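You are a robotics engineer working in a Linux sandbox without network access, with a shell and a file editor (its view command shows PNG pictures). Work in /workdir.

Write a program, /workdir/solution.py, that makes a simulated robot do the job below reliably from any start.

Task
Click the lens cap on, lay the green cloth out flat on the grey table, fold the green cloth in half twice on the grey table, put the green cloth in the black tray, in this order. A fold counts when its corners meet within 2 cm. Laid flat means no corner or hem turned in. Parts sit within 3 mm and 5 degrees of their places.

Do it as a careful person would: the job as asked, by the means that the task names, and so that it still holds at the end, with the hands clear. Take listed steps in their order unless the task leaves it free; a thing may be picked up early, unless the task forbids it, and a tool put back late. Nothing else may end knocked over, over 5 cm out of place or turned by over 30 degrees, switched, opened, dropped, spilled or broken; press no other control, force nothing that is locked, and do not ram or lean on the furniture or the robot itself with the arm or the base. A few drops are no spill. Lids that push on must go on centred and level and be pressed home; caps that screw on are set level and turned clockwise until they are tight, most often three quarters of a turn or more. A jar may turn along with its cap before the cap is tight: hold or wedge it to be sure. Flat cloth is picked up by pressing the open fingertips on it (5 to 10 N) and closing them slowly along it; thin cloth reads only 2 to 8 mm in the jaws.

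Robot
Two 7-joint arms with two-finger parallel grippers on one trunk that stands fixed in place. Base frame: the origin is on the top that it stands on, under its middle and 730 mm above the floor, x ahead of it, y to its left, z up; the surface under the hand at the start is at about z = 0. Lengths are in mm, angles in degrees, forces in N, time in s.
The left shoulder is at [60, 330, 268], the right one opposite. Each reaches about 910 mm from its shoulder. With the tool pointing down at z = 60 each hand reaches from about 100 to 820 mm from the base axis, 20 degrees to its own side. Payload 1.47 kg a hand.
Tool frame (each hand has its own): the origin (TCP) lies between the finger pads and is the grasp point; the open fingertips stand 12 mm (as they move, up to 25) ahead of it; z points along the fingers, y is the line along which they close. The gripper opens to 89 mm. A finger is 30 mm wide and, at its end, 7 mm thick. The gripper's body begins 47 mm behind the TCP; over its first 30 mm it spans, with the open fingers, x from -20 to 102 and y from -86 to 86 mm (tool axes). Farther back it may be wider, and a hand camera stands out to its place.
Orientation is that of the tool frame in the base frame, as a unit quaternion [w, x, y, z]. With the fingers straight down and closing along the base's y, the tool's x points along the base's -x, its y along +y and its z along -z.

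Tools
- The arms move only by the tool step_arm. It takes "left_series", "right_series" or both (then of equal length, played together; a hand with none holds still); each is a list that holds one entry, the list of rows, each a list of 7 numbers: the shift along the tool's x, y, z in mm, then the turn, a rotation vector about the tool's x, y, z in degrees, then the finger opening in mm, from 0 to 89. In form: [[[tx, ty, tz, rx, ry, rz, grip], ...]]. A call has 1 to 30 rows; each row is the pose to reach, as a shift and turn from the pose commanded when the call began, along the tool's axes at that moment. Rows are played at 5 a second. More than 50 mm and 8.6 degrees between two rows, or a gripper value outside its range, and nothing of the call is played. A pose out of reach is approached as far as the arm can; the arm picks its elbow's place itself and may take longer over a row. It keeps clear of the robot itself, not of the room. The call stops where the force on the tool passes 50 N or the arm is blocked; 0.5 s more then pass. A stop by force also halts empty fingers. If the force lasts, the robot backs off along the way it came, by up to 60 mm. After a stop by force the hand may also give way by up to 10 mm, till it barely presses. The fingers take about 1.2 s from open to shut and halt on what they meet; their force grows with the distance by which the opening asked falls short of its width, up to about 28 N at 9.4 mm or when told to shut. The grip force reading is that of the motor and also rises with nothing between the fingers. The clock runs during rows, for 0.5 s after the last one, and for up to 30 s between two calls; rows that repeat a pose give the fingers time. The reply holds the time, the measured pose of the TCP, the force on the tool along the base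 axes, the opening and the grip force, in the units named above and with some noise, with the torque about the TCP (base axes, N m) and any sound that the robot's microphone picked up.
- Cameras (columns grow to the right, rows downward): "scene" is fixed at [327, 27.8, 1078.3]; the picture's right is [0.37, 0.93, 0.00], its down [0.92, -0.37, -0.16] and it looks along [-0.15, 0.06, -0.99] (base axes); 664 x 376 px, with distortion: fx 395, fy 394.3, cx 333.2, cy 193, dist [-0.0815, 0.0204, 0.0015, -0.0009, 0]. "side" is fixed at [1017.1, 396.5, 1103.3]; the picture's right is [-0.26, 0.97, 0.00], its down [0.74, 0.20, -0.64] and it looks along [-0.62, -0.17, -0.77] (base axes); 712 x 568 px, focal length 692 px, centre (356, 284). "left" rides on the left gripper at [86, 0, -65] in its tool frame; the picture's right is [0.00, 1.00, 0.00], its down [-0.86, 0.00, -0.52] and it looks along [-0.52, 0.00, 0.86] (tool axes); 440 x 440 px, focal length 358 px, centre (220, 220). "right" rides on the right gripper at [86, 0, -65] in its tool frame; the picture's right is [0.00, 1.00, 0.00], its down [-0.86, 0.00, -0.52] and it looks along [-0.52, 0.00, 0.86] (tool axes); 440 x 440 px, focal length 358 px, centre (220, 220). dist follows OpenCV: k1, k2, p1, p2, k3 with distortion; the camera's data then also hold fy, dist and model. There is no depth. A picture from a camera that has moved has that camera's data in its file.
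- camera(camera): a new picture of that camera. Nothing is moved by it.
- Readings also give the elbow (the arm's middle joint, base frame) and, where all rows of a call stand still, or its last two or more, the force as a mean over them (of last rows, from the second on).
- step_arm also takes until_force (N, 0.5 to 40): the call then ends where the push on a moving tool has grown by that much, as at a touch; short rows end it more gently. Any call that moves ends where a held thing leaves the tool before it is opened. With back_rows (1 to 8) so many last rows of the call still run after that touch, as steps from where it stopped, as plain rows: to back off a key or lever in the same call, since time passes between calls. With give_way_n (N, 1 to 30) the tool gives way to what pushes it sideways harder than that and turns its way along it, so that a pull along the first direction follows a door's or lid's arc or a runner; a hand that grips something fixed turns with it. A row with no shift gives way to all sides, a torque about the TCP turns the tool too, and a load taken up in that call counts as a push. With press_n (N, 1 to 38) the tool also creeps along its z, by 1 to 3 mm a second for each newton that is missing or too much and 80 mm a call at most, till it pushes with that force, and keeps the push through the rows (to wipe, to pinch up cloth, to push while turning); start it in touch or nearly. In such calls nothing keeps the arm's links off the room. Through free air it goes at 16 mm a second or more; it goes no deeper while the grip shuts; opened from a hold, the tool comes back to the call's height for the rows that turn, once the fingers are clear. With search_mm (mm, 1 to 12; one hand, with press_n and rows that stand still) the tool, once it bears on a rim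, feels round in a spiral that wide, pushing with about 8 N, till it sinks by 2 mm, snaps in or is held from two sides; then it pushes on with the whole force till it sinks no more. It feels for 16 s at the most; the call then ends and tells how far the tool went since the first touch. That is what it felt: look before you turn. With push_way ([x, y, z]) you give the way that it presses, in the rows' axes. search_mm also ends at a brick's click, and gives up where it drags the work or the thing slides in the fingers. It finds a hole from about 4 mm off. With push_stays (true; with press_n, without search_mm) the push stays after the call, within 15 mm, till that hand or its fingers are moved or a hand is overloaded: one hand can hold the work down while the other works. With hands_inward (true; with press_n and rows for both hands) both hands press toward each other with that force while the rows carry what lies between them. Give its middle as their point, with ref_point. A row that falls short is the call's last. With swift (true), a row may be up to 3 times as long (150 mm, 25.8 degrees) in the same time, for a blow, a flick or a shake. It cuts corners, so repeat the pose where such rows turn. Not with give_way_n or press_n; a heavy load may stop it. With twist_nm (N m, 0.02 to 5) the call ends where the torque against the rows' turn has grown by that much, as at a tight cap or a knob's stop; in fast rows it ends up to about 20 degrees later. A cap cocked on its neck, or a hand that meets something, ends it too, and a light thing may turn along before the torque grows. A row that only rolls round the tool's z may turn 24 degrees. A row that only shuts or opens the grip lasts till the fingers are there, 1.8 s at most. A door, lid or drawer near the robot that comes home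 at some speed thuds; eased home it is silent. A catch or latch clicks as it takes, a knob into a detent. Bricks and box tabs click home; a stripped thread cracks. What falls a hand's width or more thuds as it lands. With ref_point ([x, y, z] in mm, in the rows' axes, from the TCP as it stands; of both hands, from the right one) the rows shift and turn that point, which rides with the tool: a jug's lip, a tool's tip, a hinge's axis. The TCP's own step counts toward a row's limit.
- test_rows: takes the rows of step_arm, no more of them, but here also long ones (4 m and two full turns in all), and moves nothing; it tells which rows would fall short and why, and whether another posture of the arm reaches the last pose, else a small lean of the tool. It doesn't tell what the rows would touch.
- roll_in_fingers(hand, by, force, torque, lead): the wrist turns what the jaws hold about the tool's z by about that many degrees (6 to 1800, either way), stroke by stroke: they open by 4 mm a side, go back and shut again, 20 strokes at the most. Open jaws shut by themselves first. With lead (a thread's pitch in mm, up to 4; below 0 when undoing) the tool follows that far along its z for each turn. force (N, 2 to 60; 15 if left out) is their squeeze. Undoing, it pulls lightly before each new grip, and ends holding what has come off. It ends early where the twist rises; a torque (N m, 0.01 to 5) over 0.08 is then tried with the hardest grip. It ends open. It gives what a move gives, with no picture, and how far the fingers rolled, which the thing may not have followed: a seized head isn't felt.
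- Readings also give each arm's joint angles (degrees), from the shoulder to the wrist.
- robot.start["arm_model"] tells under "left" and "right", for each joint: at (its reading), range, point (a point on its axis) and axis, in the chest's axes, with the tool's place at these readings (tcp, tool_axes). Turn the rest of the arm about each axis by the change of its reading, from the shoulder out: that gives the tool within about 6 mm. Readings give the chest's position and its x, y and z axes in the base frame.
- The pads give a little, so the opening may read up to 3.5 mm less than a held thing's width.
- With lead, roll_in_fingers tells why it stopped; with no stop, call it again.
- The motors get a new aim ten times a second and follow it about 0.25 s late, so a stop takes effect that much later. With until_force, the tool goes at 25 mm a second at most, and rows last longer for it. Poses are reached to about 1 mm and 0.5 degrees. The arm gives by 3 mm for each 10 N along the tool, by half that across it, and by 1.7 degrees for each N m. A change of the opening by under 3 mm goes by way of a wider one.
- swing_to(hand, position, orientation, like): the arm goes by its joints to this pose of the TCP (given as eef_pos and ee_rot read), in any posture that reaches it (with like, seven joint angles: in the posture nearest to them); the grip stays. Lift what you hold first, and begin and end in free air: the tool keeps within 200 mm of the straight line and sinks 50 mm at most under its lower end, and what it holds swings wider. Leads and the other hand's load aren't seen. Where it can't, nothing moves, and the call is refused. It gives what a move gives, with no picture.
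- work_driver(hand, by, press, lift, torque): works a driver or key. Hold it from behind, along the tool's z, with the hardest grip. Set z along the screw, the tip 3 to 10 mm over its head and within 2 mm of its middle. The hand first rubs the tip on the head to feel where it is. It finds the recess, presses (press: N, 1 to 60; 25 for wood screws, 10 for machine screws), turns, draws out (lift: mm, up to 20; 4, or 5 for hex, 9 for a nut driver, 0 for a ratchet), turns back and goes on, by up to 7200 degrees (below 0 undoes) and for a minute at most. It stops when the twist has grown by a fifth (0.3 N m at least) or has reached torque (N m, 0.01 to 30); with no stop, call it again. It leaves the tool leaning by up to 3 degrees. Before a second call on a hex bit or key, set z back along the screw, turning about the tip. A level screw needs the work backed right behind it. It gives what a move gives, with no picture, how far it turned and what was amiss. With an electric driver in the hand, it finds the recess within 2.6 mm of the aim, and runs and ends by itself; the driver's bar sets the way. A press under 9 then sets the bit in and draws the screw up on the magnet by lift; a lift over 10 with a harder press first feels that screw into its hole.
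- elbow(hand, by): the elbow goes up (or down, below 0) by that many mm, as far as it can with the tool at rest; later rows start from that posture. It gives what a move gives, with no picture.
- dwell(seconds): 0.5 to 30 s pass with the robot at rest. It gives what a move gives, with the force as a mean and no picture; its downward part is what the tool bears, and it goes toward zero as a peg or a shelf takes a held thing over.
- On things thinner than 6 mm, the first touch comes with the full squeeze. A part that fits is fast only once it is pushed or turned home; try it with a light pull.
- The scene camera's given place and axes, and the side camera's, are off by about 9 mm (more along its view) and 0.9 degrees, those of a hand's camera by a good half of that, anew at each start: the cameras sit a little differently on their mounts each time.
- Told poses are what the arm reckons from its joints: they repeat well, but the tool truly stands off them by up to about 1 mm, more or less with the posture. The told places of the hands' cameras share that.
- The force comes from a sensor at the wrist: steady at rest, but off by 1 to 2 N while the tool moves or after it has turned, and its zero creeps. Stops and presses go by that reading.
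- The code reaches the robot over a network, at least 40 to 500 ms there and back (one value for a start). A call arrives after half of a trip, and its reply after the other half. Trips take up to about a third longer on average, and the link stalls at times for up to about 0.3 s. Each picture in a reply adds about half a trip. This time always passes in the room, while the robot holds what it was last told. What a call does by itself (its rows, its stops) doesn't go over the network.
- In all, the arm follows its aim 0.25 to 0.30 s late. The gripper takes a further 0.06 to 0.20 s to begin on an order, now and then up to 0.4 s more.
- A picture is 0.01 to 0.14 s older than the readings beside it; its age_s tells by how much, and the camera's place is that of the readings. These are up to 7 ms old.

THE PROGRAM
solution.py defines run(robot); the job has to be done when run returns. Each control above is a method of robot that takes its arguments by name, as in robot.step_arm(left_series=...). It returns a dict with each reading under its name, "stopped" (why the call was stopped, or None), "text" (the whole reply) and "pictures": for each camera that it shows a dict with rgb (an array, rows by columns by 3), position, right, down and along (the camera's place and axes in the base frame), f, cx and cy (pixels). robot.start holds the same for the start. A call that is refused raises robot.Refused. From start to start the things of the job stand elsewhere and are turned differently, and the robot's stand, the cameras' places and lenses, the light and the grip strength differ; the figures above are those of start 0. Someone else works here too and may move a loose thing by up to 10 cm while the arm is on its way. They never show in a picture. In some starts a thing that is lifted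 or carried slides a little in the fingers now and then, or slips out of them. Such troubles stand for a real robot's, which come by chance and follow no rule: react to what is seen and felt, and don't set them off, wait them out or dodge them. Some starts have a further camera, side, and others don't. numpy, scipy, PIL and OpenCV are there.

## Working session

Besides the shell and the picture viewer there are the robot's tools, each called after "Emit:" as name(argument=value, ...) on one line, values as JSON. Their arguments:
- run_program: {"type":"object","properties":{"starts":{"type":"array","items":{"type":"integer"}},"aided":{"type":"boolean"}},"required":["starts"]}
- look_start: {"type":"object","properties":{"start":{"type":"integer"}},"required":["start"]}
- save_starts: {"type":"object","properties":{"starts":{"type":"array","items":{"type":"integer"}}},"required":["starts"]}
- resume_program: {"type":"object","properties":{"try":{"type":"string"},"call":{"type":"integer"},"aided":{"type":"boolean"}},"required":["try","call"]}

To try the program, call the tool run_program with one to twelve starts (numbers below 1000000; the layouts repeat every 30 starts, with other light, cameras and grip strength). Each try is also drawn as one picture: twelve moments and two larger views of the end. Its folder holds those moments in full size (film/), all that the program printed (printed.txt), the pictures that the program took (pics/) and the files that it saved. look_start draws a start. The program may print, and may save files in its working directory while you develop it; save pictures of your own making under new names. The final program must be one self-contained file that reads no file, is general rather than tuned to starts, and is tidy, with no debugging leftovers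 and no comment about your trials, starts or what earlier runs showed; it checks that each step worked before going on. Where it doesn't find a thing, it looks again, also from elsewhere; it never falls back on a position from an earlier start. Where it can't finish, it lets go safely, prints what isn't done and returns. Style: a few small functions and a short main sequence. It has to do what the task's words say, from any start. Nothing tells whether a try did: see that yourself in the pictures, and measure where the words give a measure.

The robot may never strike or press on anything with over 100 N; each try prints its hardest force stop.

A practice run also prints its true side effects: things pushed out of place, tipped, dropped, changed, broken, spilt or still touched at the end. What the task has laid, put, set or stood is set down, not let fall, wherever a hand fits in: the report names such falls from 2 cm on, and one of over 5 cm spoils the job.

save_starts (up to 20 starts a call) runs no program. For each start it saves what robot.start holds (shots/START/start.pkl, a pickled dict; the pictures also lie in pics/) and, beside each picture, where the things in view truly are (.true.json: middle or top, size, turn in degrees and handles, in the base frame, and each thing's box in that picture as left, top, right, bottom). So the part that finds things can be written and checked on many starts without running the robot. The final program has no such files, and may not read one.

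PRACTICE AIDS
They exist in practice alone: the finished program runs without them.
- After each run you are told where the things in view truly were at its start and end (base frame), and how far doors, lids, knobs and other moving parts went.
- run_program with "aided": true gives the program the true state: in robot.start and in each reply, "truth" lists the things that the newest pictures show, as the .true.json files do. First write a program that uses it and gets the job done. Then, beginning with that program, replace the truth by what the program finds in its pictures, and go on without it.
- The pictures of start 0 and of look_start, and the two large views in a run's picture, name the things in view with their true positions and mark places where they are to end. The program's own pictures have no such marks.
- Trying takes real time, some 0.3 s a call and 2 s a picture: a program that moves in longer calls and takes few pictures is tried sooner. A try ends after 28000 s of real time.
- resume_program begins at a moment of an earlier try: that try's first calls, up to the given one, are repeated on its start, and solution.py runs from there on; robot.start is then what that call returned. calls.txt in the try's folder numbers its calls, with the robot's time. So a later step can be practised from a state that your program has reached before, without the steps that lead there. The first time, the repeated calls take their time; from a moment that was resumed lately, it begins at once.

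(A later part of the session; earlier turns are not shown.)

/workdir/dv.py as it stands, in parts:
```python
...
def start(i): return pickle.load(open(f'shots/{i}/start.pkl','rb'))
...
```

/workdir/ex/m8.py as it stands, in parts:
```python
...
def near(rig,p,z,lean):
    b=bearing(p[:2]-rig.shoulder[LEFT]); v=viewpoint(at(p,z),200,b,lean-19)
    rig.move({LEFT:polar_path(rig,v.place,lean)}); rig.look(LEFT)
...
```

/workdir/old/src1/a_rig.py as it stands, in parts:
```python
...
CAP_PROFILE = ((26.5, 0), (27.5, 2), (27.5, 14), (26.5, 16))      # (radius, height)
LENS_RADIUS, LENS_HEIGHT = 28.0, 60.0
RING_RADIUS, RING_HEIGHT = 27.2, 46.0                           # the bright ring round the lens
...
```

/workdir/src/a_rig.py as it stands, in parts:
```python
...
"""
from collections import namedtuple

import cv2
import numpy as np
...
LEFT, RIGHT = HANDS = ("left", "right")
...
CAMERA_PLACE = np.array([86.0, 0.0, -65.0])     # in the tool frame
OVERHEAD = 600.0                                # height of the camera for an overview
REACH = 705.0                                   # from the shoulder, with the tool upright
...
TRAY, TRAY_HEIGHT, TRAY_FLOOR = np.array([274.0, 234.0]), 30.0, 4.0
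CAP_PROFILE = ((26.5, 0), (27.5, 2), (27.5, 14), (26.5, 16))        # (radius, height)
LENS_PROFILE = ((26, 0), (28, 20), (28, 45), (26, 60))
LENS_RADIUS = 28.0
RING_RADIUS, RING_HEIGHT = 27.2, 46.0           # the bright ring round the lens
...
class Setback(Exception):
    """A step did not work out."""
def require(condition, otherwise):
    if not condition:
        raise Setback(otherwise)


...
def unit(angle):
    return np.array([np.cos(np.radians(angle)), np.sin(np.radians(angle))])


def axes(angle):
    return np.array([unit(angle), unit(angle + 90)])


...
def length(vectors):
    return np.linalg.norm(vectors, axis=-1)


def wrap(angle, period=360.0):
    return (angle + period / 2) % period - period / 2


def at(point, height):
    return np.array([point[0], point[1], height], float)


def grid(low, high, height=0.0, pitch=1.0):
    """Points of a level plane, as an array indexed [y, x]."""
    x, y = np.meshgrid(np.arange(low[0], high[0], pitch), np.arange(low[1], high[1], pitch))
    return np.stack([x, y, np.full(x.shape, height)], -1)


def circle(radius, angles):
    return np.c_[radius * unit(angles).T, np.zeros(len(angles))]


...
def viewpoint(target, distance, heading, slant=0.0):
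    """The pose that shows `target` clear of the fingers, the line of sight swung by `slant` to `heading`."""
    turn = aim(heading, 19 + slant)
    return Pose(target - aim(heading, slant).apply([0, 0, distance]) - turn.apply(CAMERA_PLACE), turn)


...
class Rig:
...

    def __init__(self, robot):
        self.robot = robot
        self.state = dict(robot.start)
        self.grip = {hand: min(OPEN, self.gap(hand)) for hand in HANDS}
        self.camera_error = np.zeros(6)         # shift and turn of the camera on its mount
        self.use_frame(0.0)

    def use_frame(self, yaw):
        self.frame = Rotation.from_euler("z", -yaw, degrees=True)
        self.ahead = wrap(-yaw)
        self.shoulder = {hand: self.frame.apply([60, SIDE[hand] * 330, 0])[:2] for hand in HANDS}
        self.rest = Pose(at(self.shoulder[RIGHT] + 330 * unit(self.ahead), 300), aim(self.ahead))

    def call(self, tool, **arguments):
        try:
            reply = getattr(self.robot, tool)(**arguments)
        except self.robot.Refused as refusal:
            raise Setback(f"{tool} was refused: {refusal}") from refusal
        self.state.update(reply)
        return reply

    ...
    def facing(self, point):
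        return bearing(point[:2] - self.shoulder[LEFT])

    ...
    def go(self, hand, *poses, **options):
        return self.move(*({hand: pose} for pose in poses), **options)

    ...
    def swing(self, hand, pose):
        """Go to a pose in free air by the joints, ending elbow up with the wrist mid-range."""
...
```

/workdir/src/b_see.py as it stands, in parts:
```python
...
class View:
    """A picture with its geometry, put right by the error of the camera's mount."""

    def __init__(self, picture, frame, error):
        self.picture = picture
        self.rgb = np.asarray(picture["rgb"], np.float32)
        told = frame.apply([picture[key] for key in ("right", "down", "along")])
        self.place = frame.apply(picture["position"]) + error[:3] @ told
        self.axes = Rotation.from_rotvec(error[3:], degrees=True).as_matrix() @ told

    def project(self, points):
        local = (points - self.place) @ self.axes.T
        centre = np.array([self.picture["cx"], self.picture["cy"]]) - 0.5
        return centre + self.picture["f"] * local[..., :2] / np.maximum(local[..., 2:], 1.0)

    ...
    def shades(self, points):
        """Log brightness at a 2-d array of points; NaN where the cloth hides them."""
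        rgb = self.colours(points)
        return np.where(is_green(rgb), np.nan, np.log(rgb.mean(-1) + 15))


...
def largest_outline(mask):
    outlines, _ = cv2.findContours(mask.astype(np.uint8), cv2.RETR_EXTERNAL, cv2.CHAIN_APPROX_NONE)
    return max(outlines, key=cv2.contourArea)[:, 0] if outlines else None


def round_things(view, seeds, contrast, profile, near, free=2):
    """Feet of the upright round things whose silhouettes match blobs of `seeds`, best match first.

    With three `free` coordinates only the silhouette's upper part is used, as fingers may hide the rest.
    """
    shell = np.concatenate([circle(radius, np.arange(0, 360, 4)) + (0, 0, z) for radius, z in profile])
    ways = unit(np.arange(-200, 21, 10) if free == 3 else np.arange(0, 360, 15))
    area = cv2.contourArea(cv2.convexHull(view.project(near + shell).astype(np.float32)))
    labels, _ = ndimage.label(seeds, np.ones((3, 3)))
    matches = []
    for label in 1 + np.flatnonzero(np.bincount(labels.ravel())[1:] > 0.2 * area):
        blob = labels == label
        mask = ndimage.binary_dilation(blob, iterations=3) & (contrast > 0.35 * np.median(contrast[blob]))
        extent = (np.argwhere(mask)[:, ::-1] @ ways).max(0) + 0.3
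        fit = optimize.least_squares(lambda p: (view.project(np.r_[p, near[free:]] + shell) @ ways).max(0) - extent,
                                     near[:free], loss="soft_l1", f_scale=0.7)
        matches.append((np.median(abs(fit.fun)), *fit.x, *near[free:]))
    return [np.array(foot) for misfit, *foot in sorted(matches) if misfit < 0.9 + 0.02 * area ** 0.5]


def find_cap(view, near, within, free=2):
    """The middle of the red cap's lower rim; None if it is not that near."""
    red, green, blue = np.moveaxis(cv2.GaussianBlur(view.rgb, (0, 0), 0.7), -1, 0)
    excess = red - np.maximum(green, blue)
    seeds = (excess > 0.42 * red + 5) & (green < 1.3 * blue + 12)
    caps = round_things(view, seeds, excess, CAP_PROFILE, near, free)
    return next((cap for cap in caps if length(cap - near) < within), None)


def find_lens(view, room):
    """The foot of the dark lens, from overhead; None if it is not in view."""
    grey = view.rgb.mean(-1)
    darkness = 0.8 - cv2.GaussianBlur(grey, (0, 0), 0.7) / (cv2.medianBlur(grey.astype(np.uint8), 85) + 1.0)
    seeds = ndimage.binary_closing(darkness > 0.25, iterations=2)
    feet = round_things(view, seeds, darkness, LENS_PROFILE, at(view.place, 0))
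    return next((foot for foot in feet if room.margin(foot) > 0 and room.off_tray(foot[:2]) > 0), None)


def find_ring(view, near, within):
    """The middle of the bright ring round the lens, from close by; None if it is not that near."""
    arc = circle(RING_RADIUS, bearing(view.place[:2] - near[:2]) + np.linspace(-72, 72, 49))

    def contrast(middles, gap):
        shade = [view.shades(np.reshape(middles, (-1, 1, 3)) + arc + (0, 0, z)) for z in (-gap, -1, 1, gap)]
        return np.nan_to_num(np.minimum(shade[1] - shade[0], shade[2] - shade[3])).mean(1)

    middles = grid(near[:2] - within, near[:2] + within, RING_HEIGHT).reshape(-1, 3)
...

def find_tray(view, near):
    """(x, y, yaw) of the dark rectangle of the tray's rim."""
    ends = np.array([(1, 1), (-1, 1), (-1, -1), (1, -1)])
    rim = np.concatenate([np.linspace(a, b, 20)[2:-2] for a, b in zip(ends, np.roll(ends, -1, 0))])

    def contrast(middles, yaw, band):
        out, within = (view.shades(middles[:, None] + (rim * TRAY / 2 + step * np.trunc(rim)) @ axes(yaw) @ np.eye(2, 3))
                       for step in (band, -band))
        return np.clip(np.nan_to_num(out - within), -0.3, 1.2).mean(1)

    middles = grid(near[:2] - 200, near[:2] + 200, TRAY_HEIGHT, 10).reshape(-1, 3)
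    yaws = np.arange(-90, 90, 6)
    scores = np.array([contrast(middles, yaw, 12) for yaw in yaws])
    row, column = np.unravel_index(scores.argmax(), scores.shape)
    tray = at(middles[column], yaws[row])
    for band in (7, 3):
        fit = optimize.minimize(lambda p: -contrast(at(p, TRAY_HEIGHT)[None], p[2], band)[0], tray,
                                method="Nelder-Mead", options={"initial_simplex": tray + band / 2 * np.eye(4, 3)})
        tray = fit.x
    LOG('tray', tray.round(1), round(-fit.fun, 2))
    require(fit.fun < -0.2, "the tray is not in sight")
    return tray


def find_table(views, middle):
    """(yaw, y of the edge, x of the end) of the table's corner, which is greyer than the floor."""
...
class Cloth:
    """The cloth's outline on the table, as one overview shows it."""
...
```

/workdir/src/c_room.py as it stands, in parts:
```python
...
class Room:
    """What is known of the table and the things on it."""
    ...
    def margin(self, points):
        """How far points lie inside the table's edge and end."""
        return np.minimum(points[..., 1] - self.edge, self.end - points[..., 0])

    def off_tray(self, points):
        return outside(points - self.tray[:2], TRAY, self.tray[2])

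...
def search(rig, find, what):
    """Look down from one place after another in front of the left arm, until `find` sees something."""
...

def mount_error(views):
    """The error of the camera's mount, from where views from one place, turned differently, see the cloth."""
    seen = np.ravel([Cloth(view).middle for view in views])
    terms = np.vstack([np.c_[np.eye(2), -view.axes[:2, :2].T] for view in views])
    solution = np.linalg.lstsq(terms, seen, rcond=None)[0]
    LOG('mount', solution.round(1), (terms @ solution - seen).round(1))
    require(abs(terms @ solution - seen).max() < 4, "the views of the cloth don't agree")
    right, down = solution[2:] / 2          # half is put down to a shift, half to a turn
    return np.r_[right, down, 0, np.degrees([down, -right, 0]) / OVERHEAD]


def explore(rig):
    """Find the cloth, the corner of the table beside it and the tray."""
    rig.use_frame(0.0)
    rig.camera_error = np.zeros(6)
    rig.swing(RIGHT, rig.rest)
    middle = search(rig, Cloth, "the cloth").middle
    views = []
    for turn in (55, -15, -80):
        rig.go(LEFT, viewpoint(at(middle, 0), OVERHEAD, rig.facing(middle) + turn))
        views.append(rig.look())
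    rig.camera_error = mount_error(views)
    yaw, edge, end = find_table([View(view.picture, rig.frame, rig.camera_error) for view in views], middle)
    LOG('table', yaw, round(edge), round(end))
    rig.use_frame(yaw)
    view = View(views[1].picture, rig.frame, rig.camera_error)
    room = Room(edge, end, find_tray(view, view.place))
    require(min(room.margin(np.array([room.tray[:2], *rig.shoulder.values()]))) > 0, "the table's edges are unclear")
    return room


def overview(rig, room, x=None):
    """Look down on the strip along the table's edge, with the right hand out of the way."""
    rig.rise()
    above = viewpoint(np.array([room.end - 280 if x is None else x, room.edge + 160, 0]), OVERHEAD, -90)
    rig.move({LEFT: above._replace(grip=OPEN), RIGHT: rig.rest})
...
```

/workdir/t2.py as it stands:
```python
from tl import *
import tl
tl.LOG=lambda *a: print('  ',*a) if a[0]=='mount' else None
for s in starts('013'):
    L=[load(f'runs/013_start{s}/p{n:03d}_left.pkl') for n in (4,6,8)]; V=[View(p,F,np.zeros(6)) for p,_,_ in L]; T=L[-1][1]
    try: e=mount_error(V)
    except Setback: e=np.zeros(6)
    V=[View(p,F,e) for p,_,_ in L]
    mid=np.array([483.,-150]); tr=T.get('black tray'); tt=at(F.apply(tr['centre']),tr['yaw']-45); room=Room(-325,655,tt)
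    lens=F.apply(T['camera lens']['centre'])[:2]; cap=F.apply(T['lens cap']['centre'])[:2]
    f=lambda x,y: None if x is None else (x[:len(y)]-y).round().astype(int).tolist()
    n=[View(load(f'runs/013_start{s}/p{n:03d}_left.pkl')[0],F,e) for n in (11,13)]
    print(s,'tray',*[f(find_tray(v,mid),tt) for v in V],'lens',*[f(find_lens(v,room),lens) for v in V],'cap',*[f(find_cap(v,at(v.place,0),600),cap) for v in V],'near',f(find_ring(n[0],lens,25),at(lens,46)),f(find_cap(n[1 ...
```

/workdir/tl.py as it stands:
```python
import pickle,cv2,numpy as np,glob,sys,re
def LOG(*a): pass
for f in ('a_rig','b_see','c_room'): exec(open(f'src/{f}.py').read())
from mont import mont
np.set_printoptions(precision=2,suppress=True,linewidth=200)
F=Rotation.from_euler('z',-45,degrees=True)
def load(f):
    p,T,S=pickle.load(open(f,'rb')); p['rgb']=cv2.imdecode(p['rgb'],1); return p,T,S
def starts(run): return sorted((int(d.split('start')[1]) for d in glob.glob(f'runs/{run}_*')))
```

View /workdir/v/a.png

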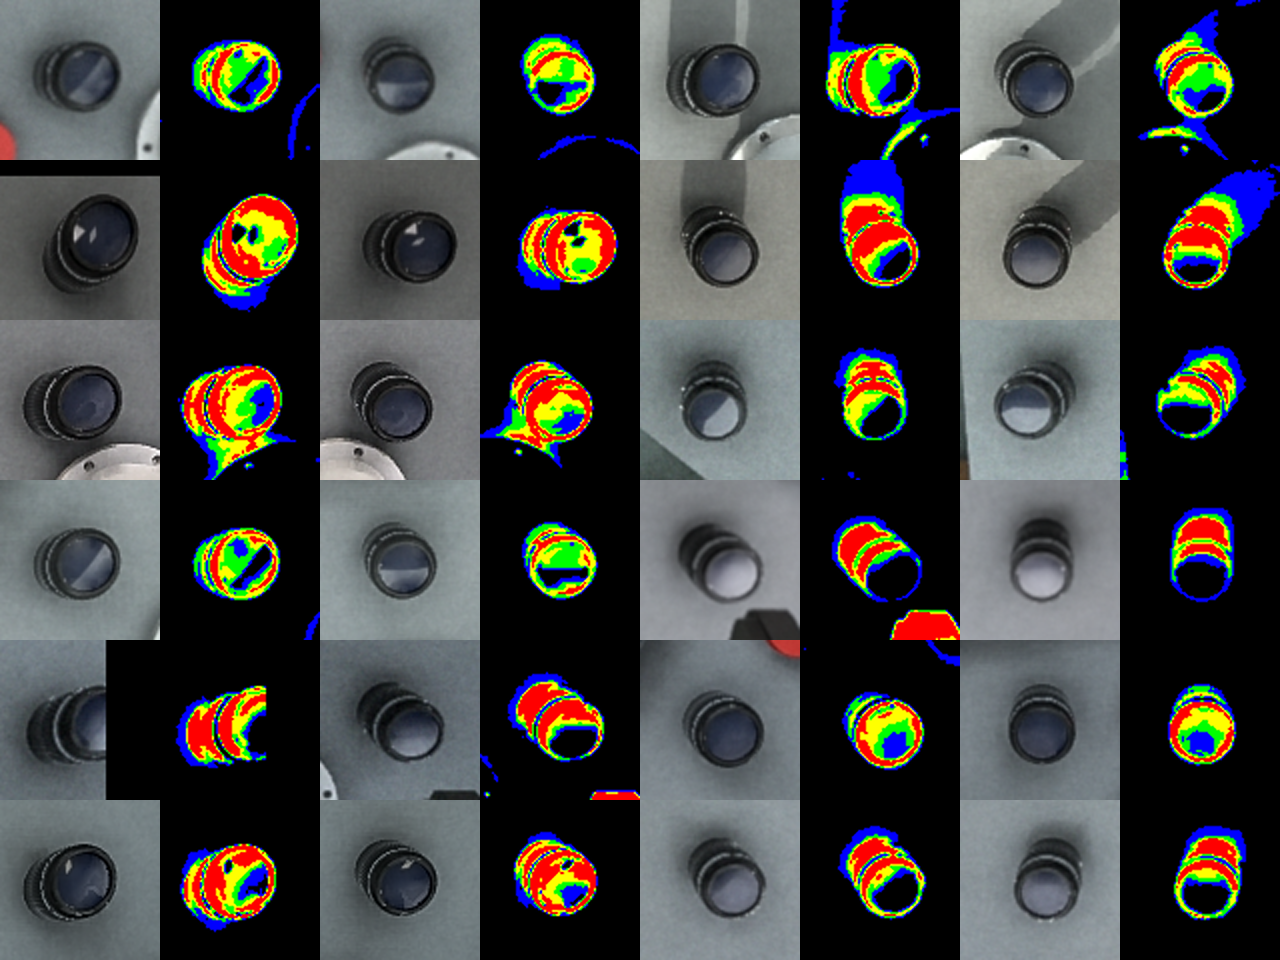

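```bash
cd /workdir; cat > ed.py <<'E'
import re
def sub(f,a,b,n=1):
    s=open(f).read(); assert s.count(a)>=1,(f,a); assert n!=1 or s.count(a)==1,('many',a); open(f,'w').write(s.replace(a,b))
def fn(f,name,new):
    """replace a top-level def/class (or method, if name starts with spaces)"""
    s=open(f).read(); ind=len(name)-len(name.lstrip()); p=' '*ind
    m=re.search(rf'^{p}(def|class) {name.strip()}\b.*?(?=^ {{0,{ind}}}\S|\Z)',s,re.S|re.M); assert m,name
    old=m.group(0); tail=old[len(old.rstrip('\n')):]
    open(f,'w').write(s[:m.start()]+(new.strip('\n')+tail if new else '')+s[m.end():])
E
cat > /tmp/e.py <<'E'
import sys; sys.path.insert(0,'/workdir')
from ed import *
B='src/b_see.py'
fn(B,'round_things','')
fn(B,'find_cap','''
def find_cap(view, near, within, free=2):
    """The middle of the red cap's lower rim, from its silhouette; None if it is not that near.

    With three `free` coordinates only the silhouette's upper part is used, as fingers may hide the rest.
    """
    red, green, blue = np.moveaxis(cv2.GaussianBlur(view.rgb, (0, 0), 0.7), -1, 0)
    excess = red - np.maximum(green, blue)
    labels, _ = ndimage.label((excess > 0.42 * red + 5) & (green < 1.3 * blue + 12))
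    shell = np.concatenate([circle(radius, np.arange(0, 360, 4)) + (0, 0, z) for radius, z in CAP_PROFILE])
    ways = unit(np.arange(-200, 21, 10) if free == 3 else np.arange(0, 360, 15))
    area = cv2.contourArea(cv2.convexHull(view.project(near + shell).astype(np.float32)))
    for label in 1 + np.flatnonzero(np.bincount(labels.ravel())[1:] > 0.3 * area):
        blob = labels == label
        mask = ndimage.binary_dilation(blob, iterations=3) & (excess > 0.35 * np.median(excess[blob]))
        extent = (largest_outline(mask) @ ways).max(0) + 0.3
        fit = optimize.least_squares(lambda p: (view.project(np.r_[p, near[free:]] + shell) @ ways).max(0) - extent,
                                     near[:free], loss="soft_l1", f_scale=0.7)
        whole = mask[1:-1, 1:-1].sum() == mask.sum()
        if whole and np.median(abs(fit.fun)) < 0.6 + 0.02 * area ** 0.5 and length(fit.x - near[:free]) < within:
            return np.r_[fit.x, near[free:]]
    return None
''')
fn(B,'find_lens','''
def find_lens(view, room):
    """The foot of the lens, by its dark front rim with the lighter table all round; None if it is not in view."""
    feet = grid(view.place[:2] - 400, view.place[:2] + 400, 0, 2)
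    table, top = view.shades(feet), view.shades(feet + (0, 0, LENS_HEIGHT))

    def around(shade, radius):
        steps = np.round(circle(radius / 2, np.arange(0, 360, 15))).astype(int)
        return np.array([np.roll(shade, (y, x), (0, 1)) for x, y, _ in steps])

    beside = np.fmax(around(table, LENS_RADIUS + 7), around(top, LENS_RADIUS + 7))
    score = np.sort(np.nan_to_num(beside - around(top, LENS_RADIUS - 3.5)), 0)[2:9].mean(0)
    score[(room.margin(feet) < 10) | (room.off_tray(feet[..., :2]) < 10) | (length(feet) < 110)] = 0
    foot = feet.reshape(-1, 3)[score.argmax()]
    LOG('lens', foot.round(), score.max().round(2), score[length(feet - foot) > 50].max().round(2))
    return foot if score.max() > 0.15 else None
''')
fn(B,'find_tray','''
def find_tray(view, near):
    """(x, y, yaw) of the dark rectangle of the tray's rim."""
    ends = np.array([(1, 1), (-1, 1), (-1, -1), (1, -1)])
    rim = np.concatenate([np.linspace(a, b, 20)[2:-2] for a, b in zip(ends, np.roll(ends, -1, 0))])

    def best_fit(middle, within, yaws, band):
        middles = grid(middle - within, middle + within, TRAY_HEIGHT, within / 20).reshape(-1, 1, 3)
        out, dark = (np.array([view.shades(middles + (rim * TRAY / 2 + step * np.trunc(rim)) @ axes(yaw) @ np.eye(2, 3))
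                               for yaw in yaws]) for step in (band, -band))
        scores = np.clip(np.nan_to_num(out - dark), -0.3, 1.2).mean(-1)
        row, column = np.unravel_index(scores.argmax(), scores.shape)
        return at(middles[column, 0], wrap(yaws[row], 180)), scores.max()

    tray, _ = best_fit(near[:2], 200, np.arange(-90, 90, 6), 12)
    tray, score = best_fit(tray[:2], 40, tray[2] + np.r_[-6:7, 84:97], 3)
    LOG('tray', tray.round(1), round(score, 2))
    require(score > 0.2, "the tray is not in sight")
    return tray
''')
fn(B,'    __init__','''
    def __init__(self, picture, frame, error):
        self.picture = picture
        self.rgb = np.asarray(picture["rgb"], np.float32)
        told = frame.apply([picture[key] for key in ("right", "down", "along")])
        self.place = frame.apply(picture["position"]) + error[:3] @ told
        self.axes = Rotation.from_rotvec(error[3:], degrees=True).as_matrix() @ told
''')
sub('src/a_rig.py','''LENS_PROFILE = ((26, 0), (28, 20), (28, 45), (26, 60))
LENS_RADIUS = 28.0''','LENS_RADIUS, LENS_HEIGHT = 28.0, 60.0')
sub('src/a_rig.py','OVERHEAD =','''MOUNT_PLAY = np.array([4, 4, 8, 0.4, 0.4, 0.4])  # usual shift and turn of the camera on its mount
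OVERHEAD =''')
C='src/c_room.py'
fn(C,'search','''
def lookouts(rig):
    """Overviews from one place after another in front of the left arm."""
    for turn, radius in ((10, 280), (-40, 280), (35, 300), (-20, 430), (-75, 300), (-10, 240)):
        heading = rig.ahead + turn
        rig.swing(LEFT, viewpoint(at(rig.shoulder[LEFT] + radius * unit(heading), 0), OVERHEAD, heading, -8))
        yield rig.look()


def first_found(views, find, what):
    for view in views:
        try:
            found = find(view)
        except Setback:
            continue
        if found is not None:
            return found
    raise Setback(f"{what} is nowhere to be seen")
''')
fn(C,'mount_error','''
def mount_error(frame, *marks):
    """The error of the camera's mount that makes views agree. Each mark is a list of (view, place seen)."""
    def misfit(guess):
        rays = [View(view.picture, frame, guess[:6]).project(at(place, seen[2])) - view.project(seen)
                for place, sightings in zip(guess[6:].reshape(-1, 2), marks) for view, seen in sightings]
        return np.r_[guess[:6] / MOUNT_PLAY, np.ravel(rays) / 0.3]

    fit = optimize.least_squares(misfit, np.r_[np.zeros(6), np.ravel([sightings[0][1][:2] for sightings in marks])])
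    LOG('mount', fit.x.round(2), (0.3 * fit.fun[6:]).round(1))
    require(abs(fit.fun).max() < 6, "the views don't agree")
    return fit.x[:6]
''')
fn(C,'explore','''
def explore(rig):
    """Look round: find the cloth, the table's corner beside it and the tray, and calibrate the camera."""
    rig.use_frame(0.0)
    rig.camera_error = np.zeros(6)
    rig.swing(RIGHT, rig.rest)
    further = lookouts(rig)
    around = [next(further), next(further)]
    middle = first_found(chain(around[::-1], further), Cloth, "the cloth").middle
    above = []
    for turn in (-80, -15, 55):
        rig.go(LEFT, viewpoint(at(middle, 0), OVERHEAD, rig.facing(middle) + turn))
        above.append(rig.look())
    caps = ((view, find_cap(view, at(view.place, 0), 700)) for view in around + above)
    marks = [(view, at(Cloth(view).middle, 2)) for view in above], [pair for pair in caps if pair[1] is not None]
    rig.camera_error = mount_error(rig.frame, *filter(None, marks))
    yaw, edge, end = find_table([rig.view(view.picture) for view in above], middle)
    LOG('table', yaw, round(edge), round(end))
    rig.use_frame(yaw)
    view = rig.view(above[1].picture)
    room = Room(edge, end, find_tray(view, view.place))
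    require(min(room.margin(np.array([room.tray[:2], *rig.shoulder.values()]))) > 0, "the table's edges are unclear")
    return room
''')
sub('src/a_rig.py','from collections import namedtuple\n','from collections import namedtuple\nfrom itertools import chain\n')
fn('src/a_rig.py','    look','''
    def view(self, picture):
        return View(picture, self.frame, self.camera_error)

    def look(self):
        return self.view(self.call("camera", camera=LEFT)["pictures"][LEFT])
''')
E
python3 /tmp/e.py
python3 - <<'E'
s=open('/workdir/t2.py').read()
s=s.replace("e=mount_error(V)","e=mount_error(F,[(v,at(Cloth(v).middle,2)) for v in V],[(v,find_cap(v,at(v.place,0),700)) for v in V])").replace("a[0]=='mount'","a[0]=='lens'")
open('/workdir/t2.py','w').write(s)
E
time python3 t2.py | tr '\n' ' ' | sed 's/\] *  lens/]\n lens/g'
```

```text
   lens [318.  56.   0.] 0.52 0.36    lens [318.  57.   0.] 0.52 0.38    lens [319.  57.   0.] 0.51 0.46 0 tray [-2, 2, -1] [0, 0, -1] [0, 0, -1] lens [3, -4] [3, -3] [4, -3] cap [0, 1] [0, 0] [0, 0] near [-2, 3, -3] [-3, 2] [-4, 3, -2]
 lens [268.  62.   0.] 0.66 0.46    lens [269.  64.   0.] 0.52 0.48    lens [267.  62.   0.] 0.55 0.43 2 tray [-1, 1, 0] [3, 1, 0] [-1, 1, 0] lens [5, -6] [6, -5] [5, -6] cap [-1, -1] [-1, -1] [0, -1] near [1, 2, -3] [-1, 3] [-6, 5, -7]
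 lens [194. -74.   0.] 0.8 0.12    lens [194. -74.   0.] 0.82 0.45    lens [194. -73.   0.] 0.85 0.46 3 tray [-1, -1, 0] [-1, -1, 0] [-1, -1, 0] lens [4, -1] [4, -1] [4, -1] cap [0, 1] [0, 1] [0, 1] near [1, -1, 1] [0, 1] [1, 1, 2]
 lens [480. 129.   0.] 0.82 0.21    lens [480. 128.   0.] 0.83 0.54    lens [480. 129.   0.] 0.81 0.68 4 tray [-2, 1, -1] [-2, 1, -1] [-2, 1, 0] lens [0, -3] [0, -4] [0, -3] cap [0, 2] [0, 2] [0, 2] near [1, -1, 5] [-1, 3] [1, -1, 7]
 lens [246.  82.   0.] 0.86 0.16    lens [245.  82.   0.] 0.92 0.54    lens [247.  82.   0.] 0.92 0.41 6 tray [0, -2, 0] [0, -2, 0] [0, -2, 0] lens [4, -4] [4, -3] [6, -3] cap [2, 0] [2, 0] [2, 0] near [1, -1, 0] [1, -1] [3, -2, 3]
 lens [583.  65.   0.] 0.52 0.43    lens [583.  64.   0.] 0.51 0.41    lens [582.  65.   0.] 0.5 0.45 11 tray [-1, -1, 0] [-1, -1, 0] [-1, -1, 0] lens [-5, -5] [-6, -6] [-6, -6] cap [0, -2] [0, -2] [0, -2] near [-1, 0, -6] [2, -1] [-1, 1, -4] Traceback (most recent call last):
  File "/workdir/t2.py", line 6, in <module>
    try: e=mount_error(F,[(v,at(Cloth(v).middle,2)) for v in V],[(v,find_cap(v,at(v.place,0),700)) for v in V])
           ~~~~~~~~~~~^^^^^^^^^^^^^^^^^^^^^^^^^^^^^^^^^^^^^^^^^^^^^^^^^^^^^^^^^^^^^^^^^^^^^^^^^^^^^^^^^^^^^^^^^
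  File "<string>", line 59, in mount_error
    return func(*args, **kwargs)
    vector_fun = VectorFunction(
        fun_wrapped,
    ...<6 lines>...
        workers=workers
    )
    self._update_fun()
    ~~~~~~~~~~~~~~~~^^
    self.f = self.fun_wrapped(xp_copy(self.x))
             ~~~~~~~~~~~~~~~~^^^^^^^^^^^^^^^^^
    return np.atleast_1d(self.fun(x))
                         ~~~~~~~~^^^
    return self.f(x, *self.args, **self.kwargs)
           ~~~~~~^^^^^^^^^^^^^^^^^^^^^^^^^^^^^^
  File "<string>", line 55, in misfit
TypeError: 'NoneType' object is not subscriptable

real	0m20.816s
user	0m20.422s
sys	0m1.690s
```

```bash
cd /workdir; sed -i 's/LENS_RADIUS, LENS_HEIGHT = 28.0, 60.0/LENS_RADIUS, LENS_HEIGHT = 28.0, 54.0/' src/a_rig.py
sed -i 's/LENS_RADIUS - 3.5)), 0)\[2:9\].mean(0)/LENS_RADIUS - 3.5)), 0)[1:4].mean(0)/' src/b_see.py
sed -i 's/700)) for v in V\])/700)) for v in V if find_cap(v,at(v.place,0),700) is not None])/' t2.py
time python3 t2.py | tr '\n' ' ' | sed 's/\] *  lens/]\n lens/g' | sed 's/lens \[[^]]*\.\]//g'; grep -h "^# 34" runs/013_start0/log.txt; grep -A12 '"camera lens"' shots/0/pics/*scene*.true.json | tr -d ' \n' | cut -c1-600
```

```text
    0.46 0.08     0.51 0.06     0.48 0.12 0 tray [-2, 2, -1] [0, 0, -1] [0, 0, -1] lens [3, -2] [3, -1] [2, -3] cap [0, 1] [0, 0] [0, 0] near [-2, 3, -3] [-3, 2] [-4, 3, -2]
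  0.6 0.13     0.47 0.16     0.5 0.15 2 tray [-1, 1, 0] [3, 1, 0] [-1, 1, 0] lens [3, -4] [4, -5] [3, -4] cap [-1, -1] [-1, -1] [0, -1] near [1, 2, -3] [-1, 3] [-6, 5, -7]
  0.74 0.09     0.72 0.1     0.8 0.1 3 tray [-1, -1, 0] [-1, -1, 0] [-1, -1, 0] lens [0, -1] [2, -1] [2, -1] cap [0, 1] [0, 1] [0, 1] near [1, -1, 1] [0, 1] [1, 1, 2]
  0.78 0.12     0.75 0.14     0.81 0.13 4 tray [-2, 1, -1] [-2, 1, -1] [-2, 1, 0] lens [2, -1] [0, 0] [2, -1] cap [0, 2] [0, 2] [0, 2] near [1, -1, 5] [-1, 3] [1, -1, 7]
  0.62 0.1     0.64 0.09     0.63 0.1 6 tray [0, -2, 0] [0, -2, 0] [0, -2, 0] lens [2, 0] [4, -1] [4, -1] cap [2, 0] [2, 0] [2, 0] near [1, -1, 0] [1, -1] [3, -2, 3]
  0.51 0.07     0.3 0.1     0.41 0.1 11 tray [-1, -1, 0] [-1, -1, 0] [-1, -1, 0] lens [-3, -5] [-4, -4] [-4, -4] cap [0, -2] [0, -2] [0, -2] near [-1, 0, -6] [2, -1] [-1, 1, -4]
  0.49 0.08     0.47 0.05     0.48 0.15 13 tray [2, -1, 0] [2, -1, 0] [2, -1, 0] lens [3, -6] [4, -5] [5, -5] cap [-3, -9] None [-2, -9] near [-1, 11, -8] None [-12, -1, -10]
  0.4 0.09     0.23 0.09     0.36 0.11 14 tray [-2, 0, 0] [-2, 0, 0] [-2, 0, 0] lens [0, -5] [-3, -40] [0, -4] cap [1, 1] [2, 1] [1, 1] near [-1, 1, -1] [0, 2] [0, 4, -3]
  0.27 0.04     0.59 0.1     0.65 0.11 15 tray [2, 0, 0] [2, 0, 0] [2, 0, 1] lens [27, -22] [4, -1] [4, -3] cap [1, 2] [2, 2] [1, 2] near [1, -1, -1] [2, 2] [0, 3, -2]
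  0.65 0.11     0.56 0.11     0.66 0.09 18 tray [0, -1, -1] [-2, -1, -1] [0, -1, -1] lens [5, -3] [5, -3] [5, -3] cap [4, 1] [4, 1] [4, 1] near [-1, 2, 0] [0, 2] [0, 2, 0]
  0.59 0.12     0.57 0.12     0.57 0.11 25 tray [-2, -3, 1] [2, -5, 1] [-2, -5, 1] lens [3, -6] [7, -6] [5, -8] cap [-5, -7] [-2, -8] [-4, -8] near [1, 1, 0] None [-11, 2, -9]
  0.49 0.08     0.57 0.13     0.58 0.09 28 tray [-1, 1, 0] [-1, 1, 0] [-1, 1, 0] lens [-3, -4] [-4, -4] [-4, -4] cap [1, -2] [0, -1] [1, -1] near [-3, 0, -4] [-1, 1] [0, 4, -5] # 34 {'name': 'lens cap', 'centre': [180.0, 268.0, 61.0], 'size': [55.0, 55.0, 16.0], 'yaw': -101.0, 'tilt': 3, 'foot_top_z': [52.0, 71.0]} [180.0, 268.0, 30.0]
{"time_s":0.0,"things":[{"name":"cameralens","centre":[180.0,265.0,30.0],"size":[56.0,56.0,60.0],"yaw":-104.0,"tilt":0,"foot_top_z":[0.0,60.0],"box":[375,160,397,182]},{"name":"lenscap","centre":[254.0,322.0,8.0],"size":[55.0,55.0,16.0],"yaw":-72.0,"tilt":0,"foot_top_z":[0.0,16.0],"box":[404,179,425,199]},{"name":"greencloth","centre":[444.0,239.0,26.0],"corners":[[534.0,337.0,53.0],[368.0,276.0,5.0],[357.0,152.0,12.0],[586.0,252.0,34.0]],"top_z":65.0,"own_corners":[[374.0,211.0,5.0],[444.0,259.0,5.0],[586.0,252.0,34.0],[368.0,276.0,5.0]],"lies_open":0.26,"box":[373,233,467,314]},{"name":"grey
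real	0m38.626s
user	0m37.697s
sys	0m2.935s
```

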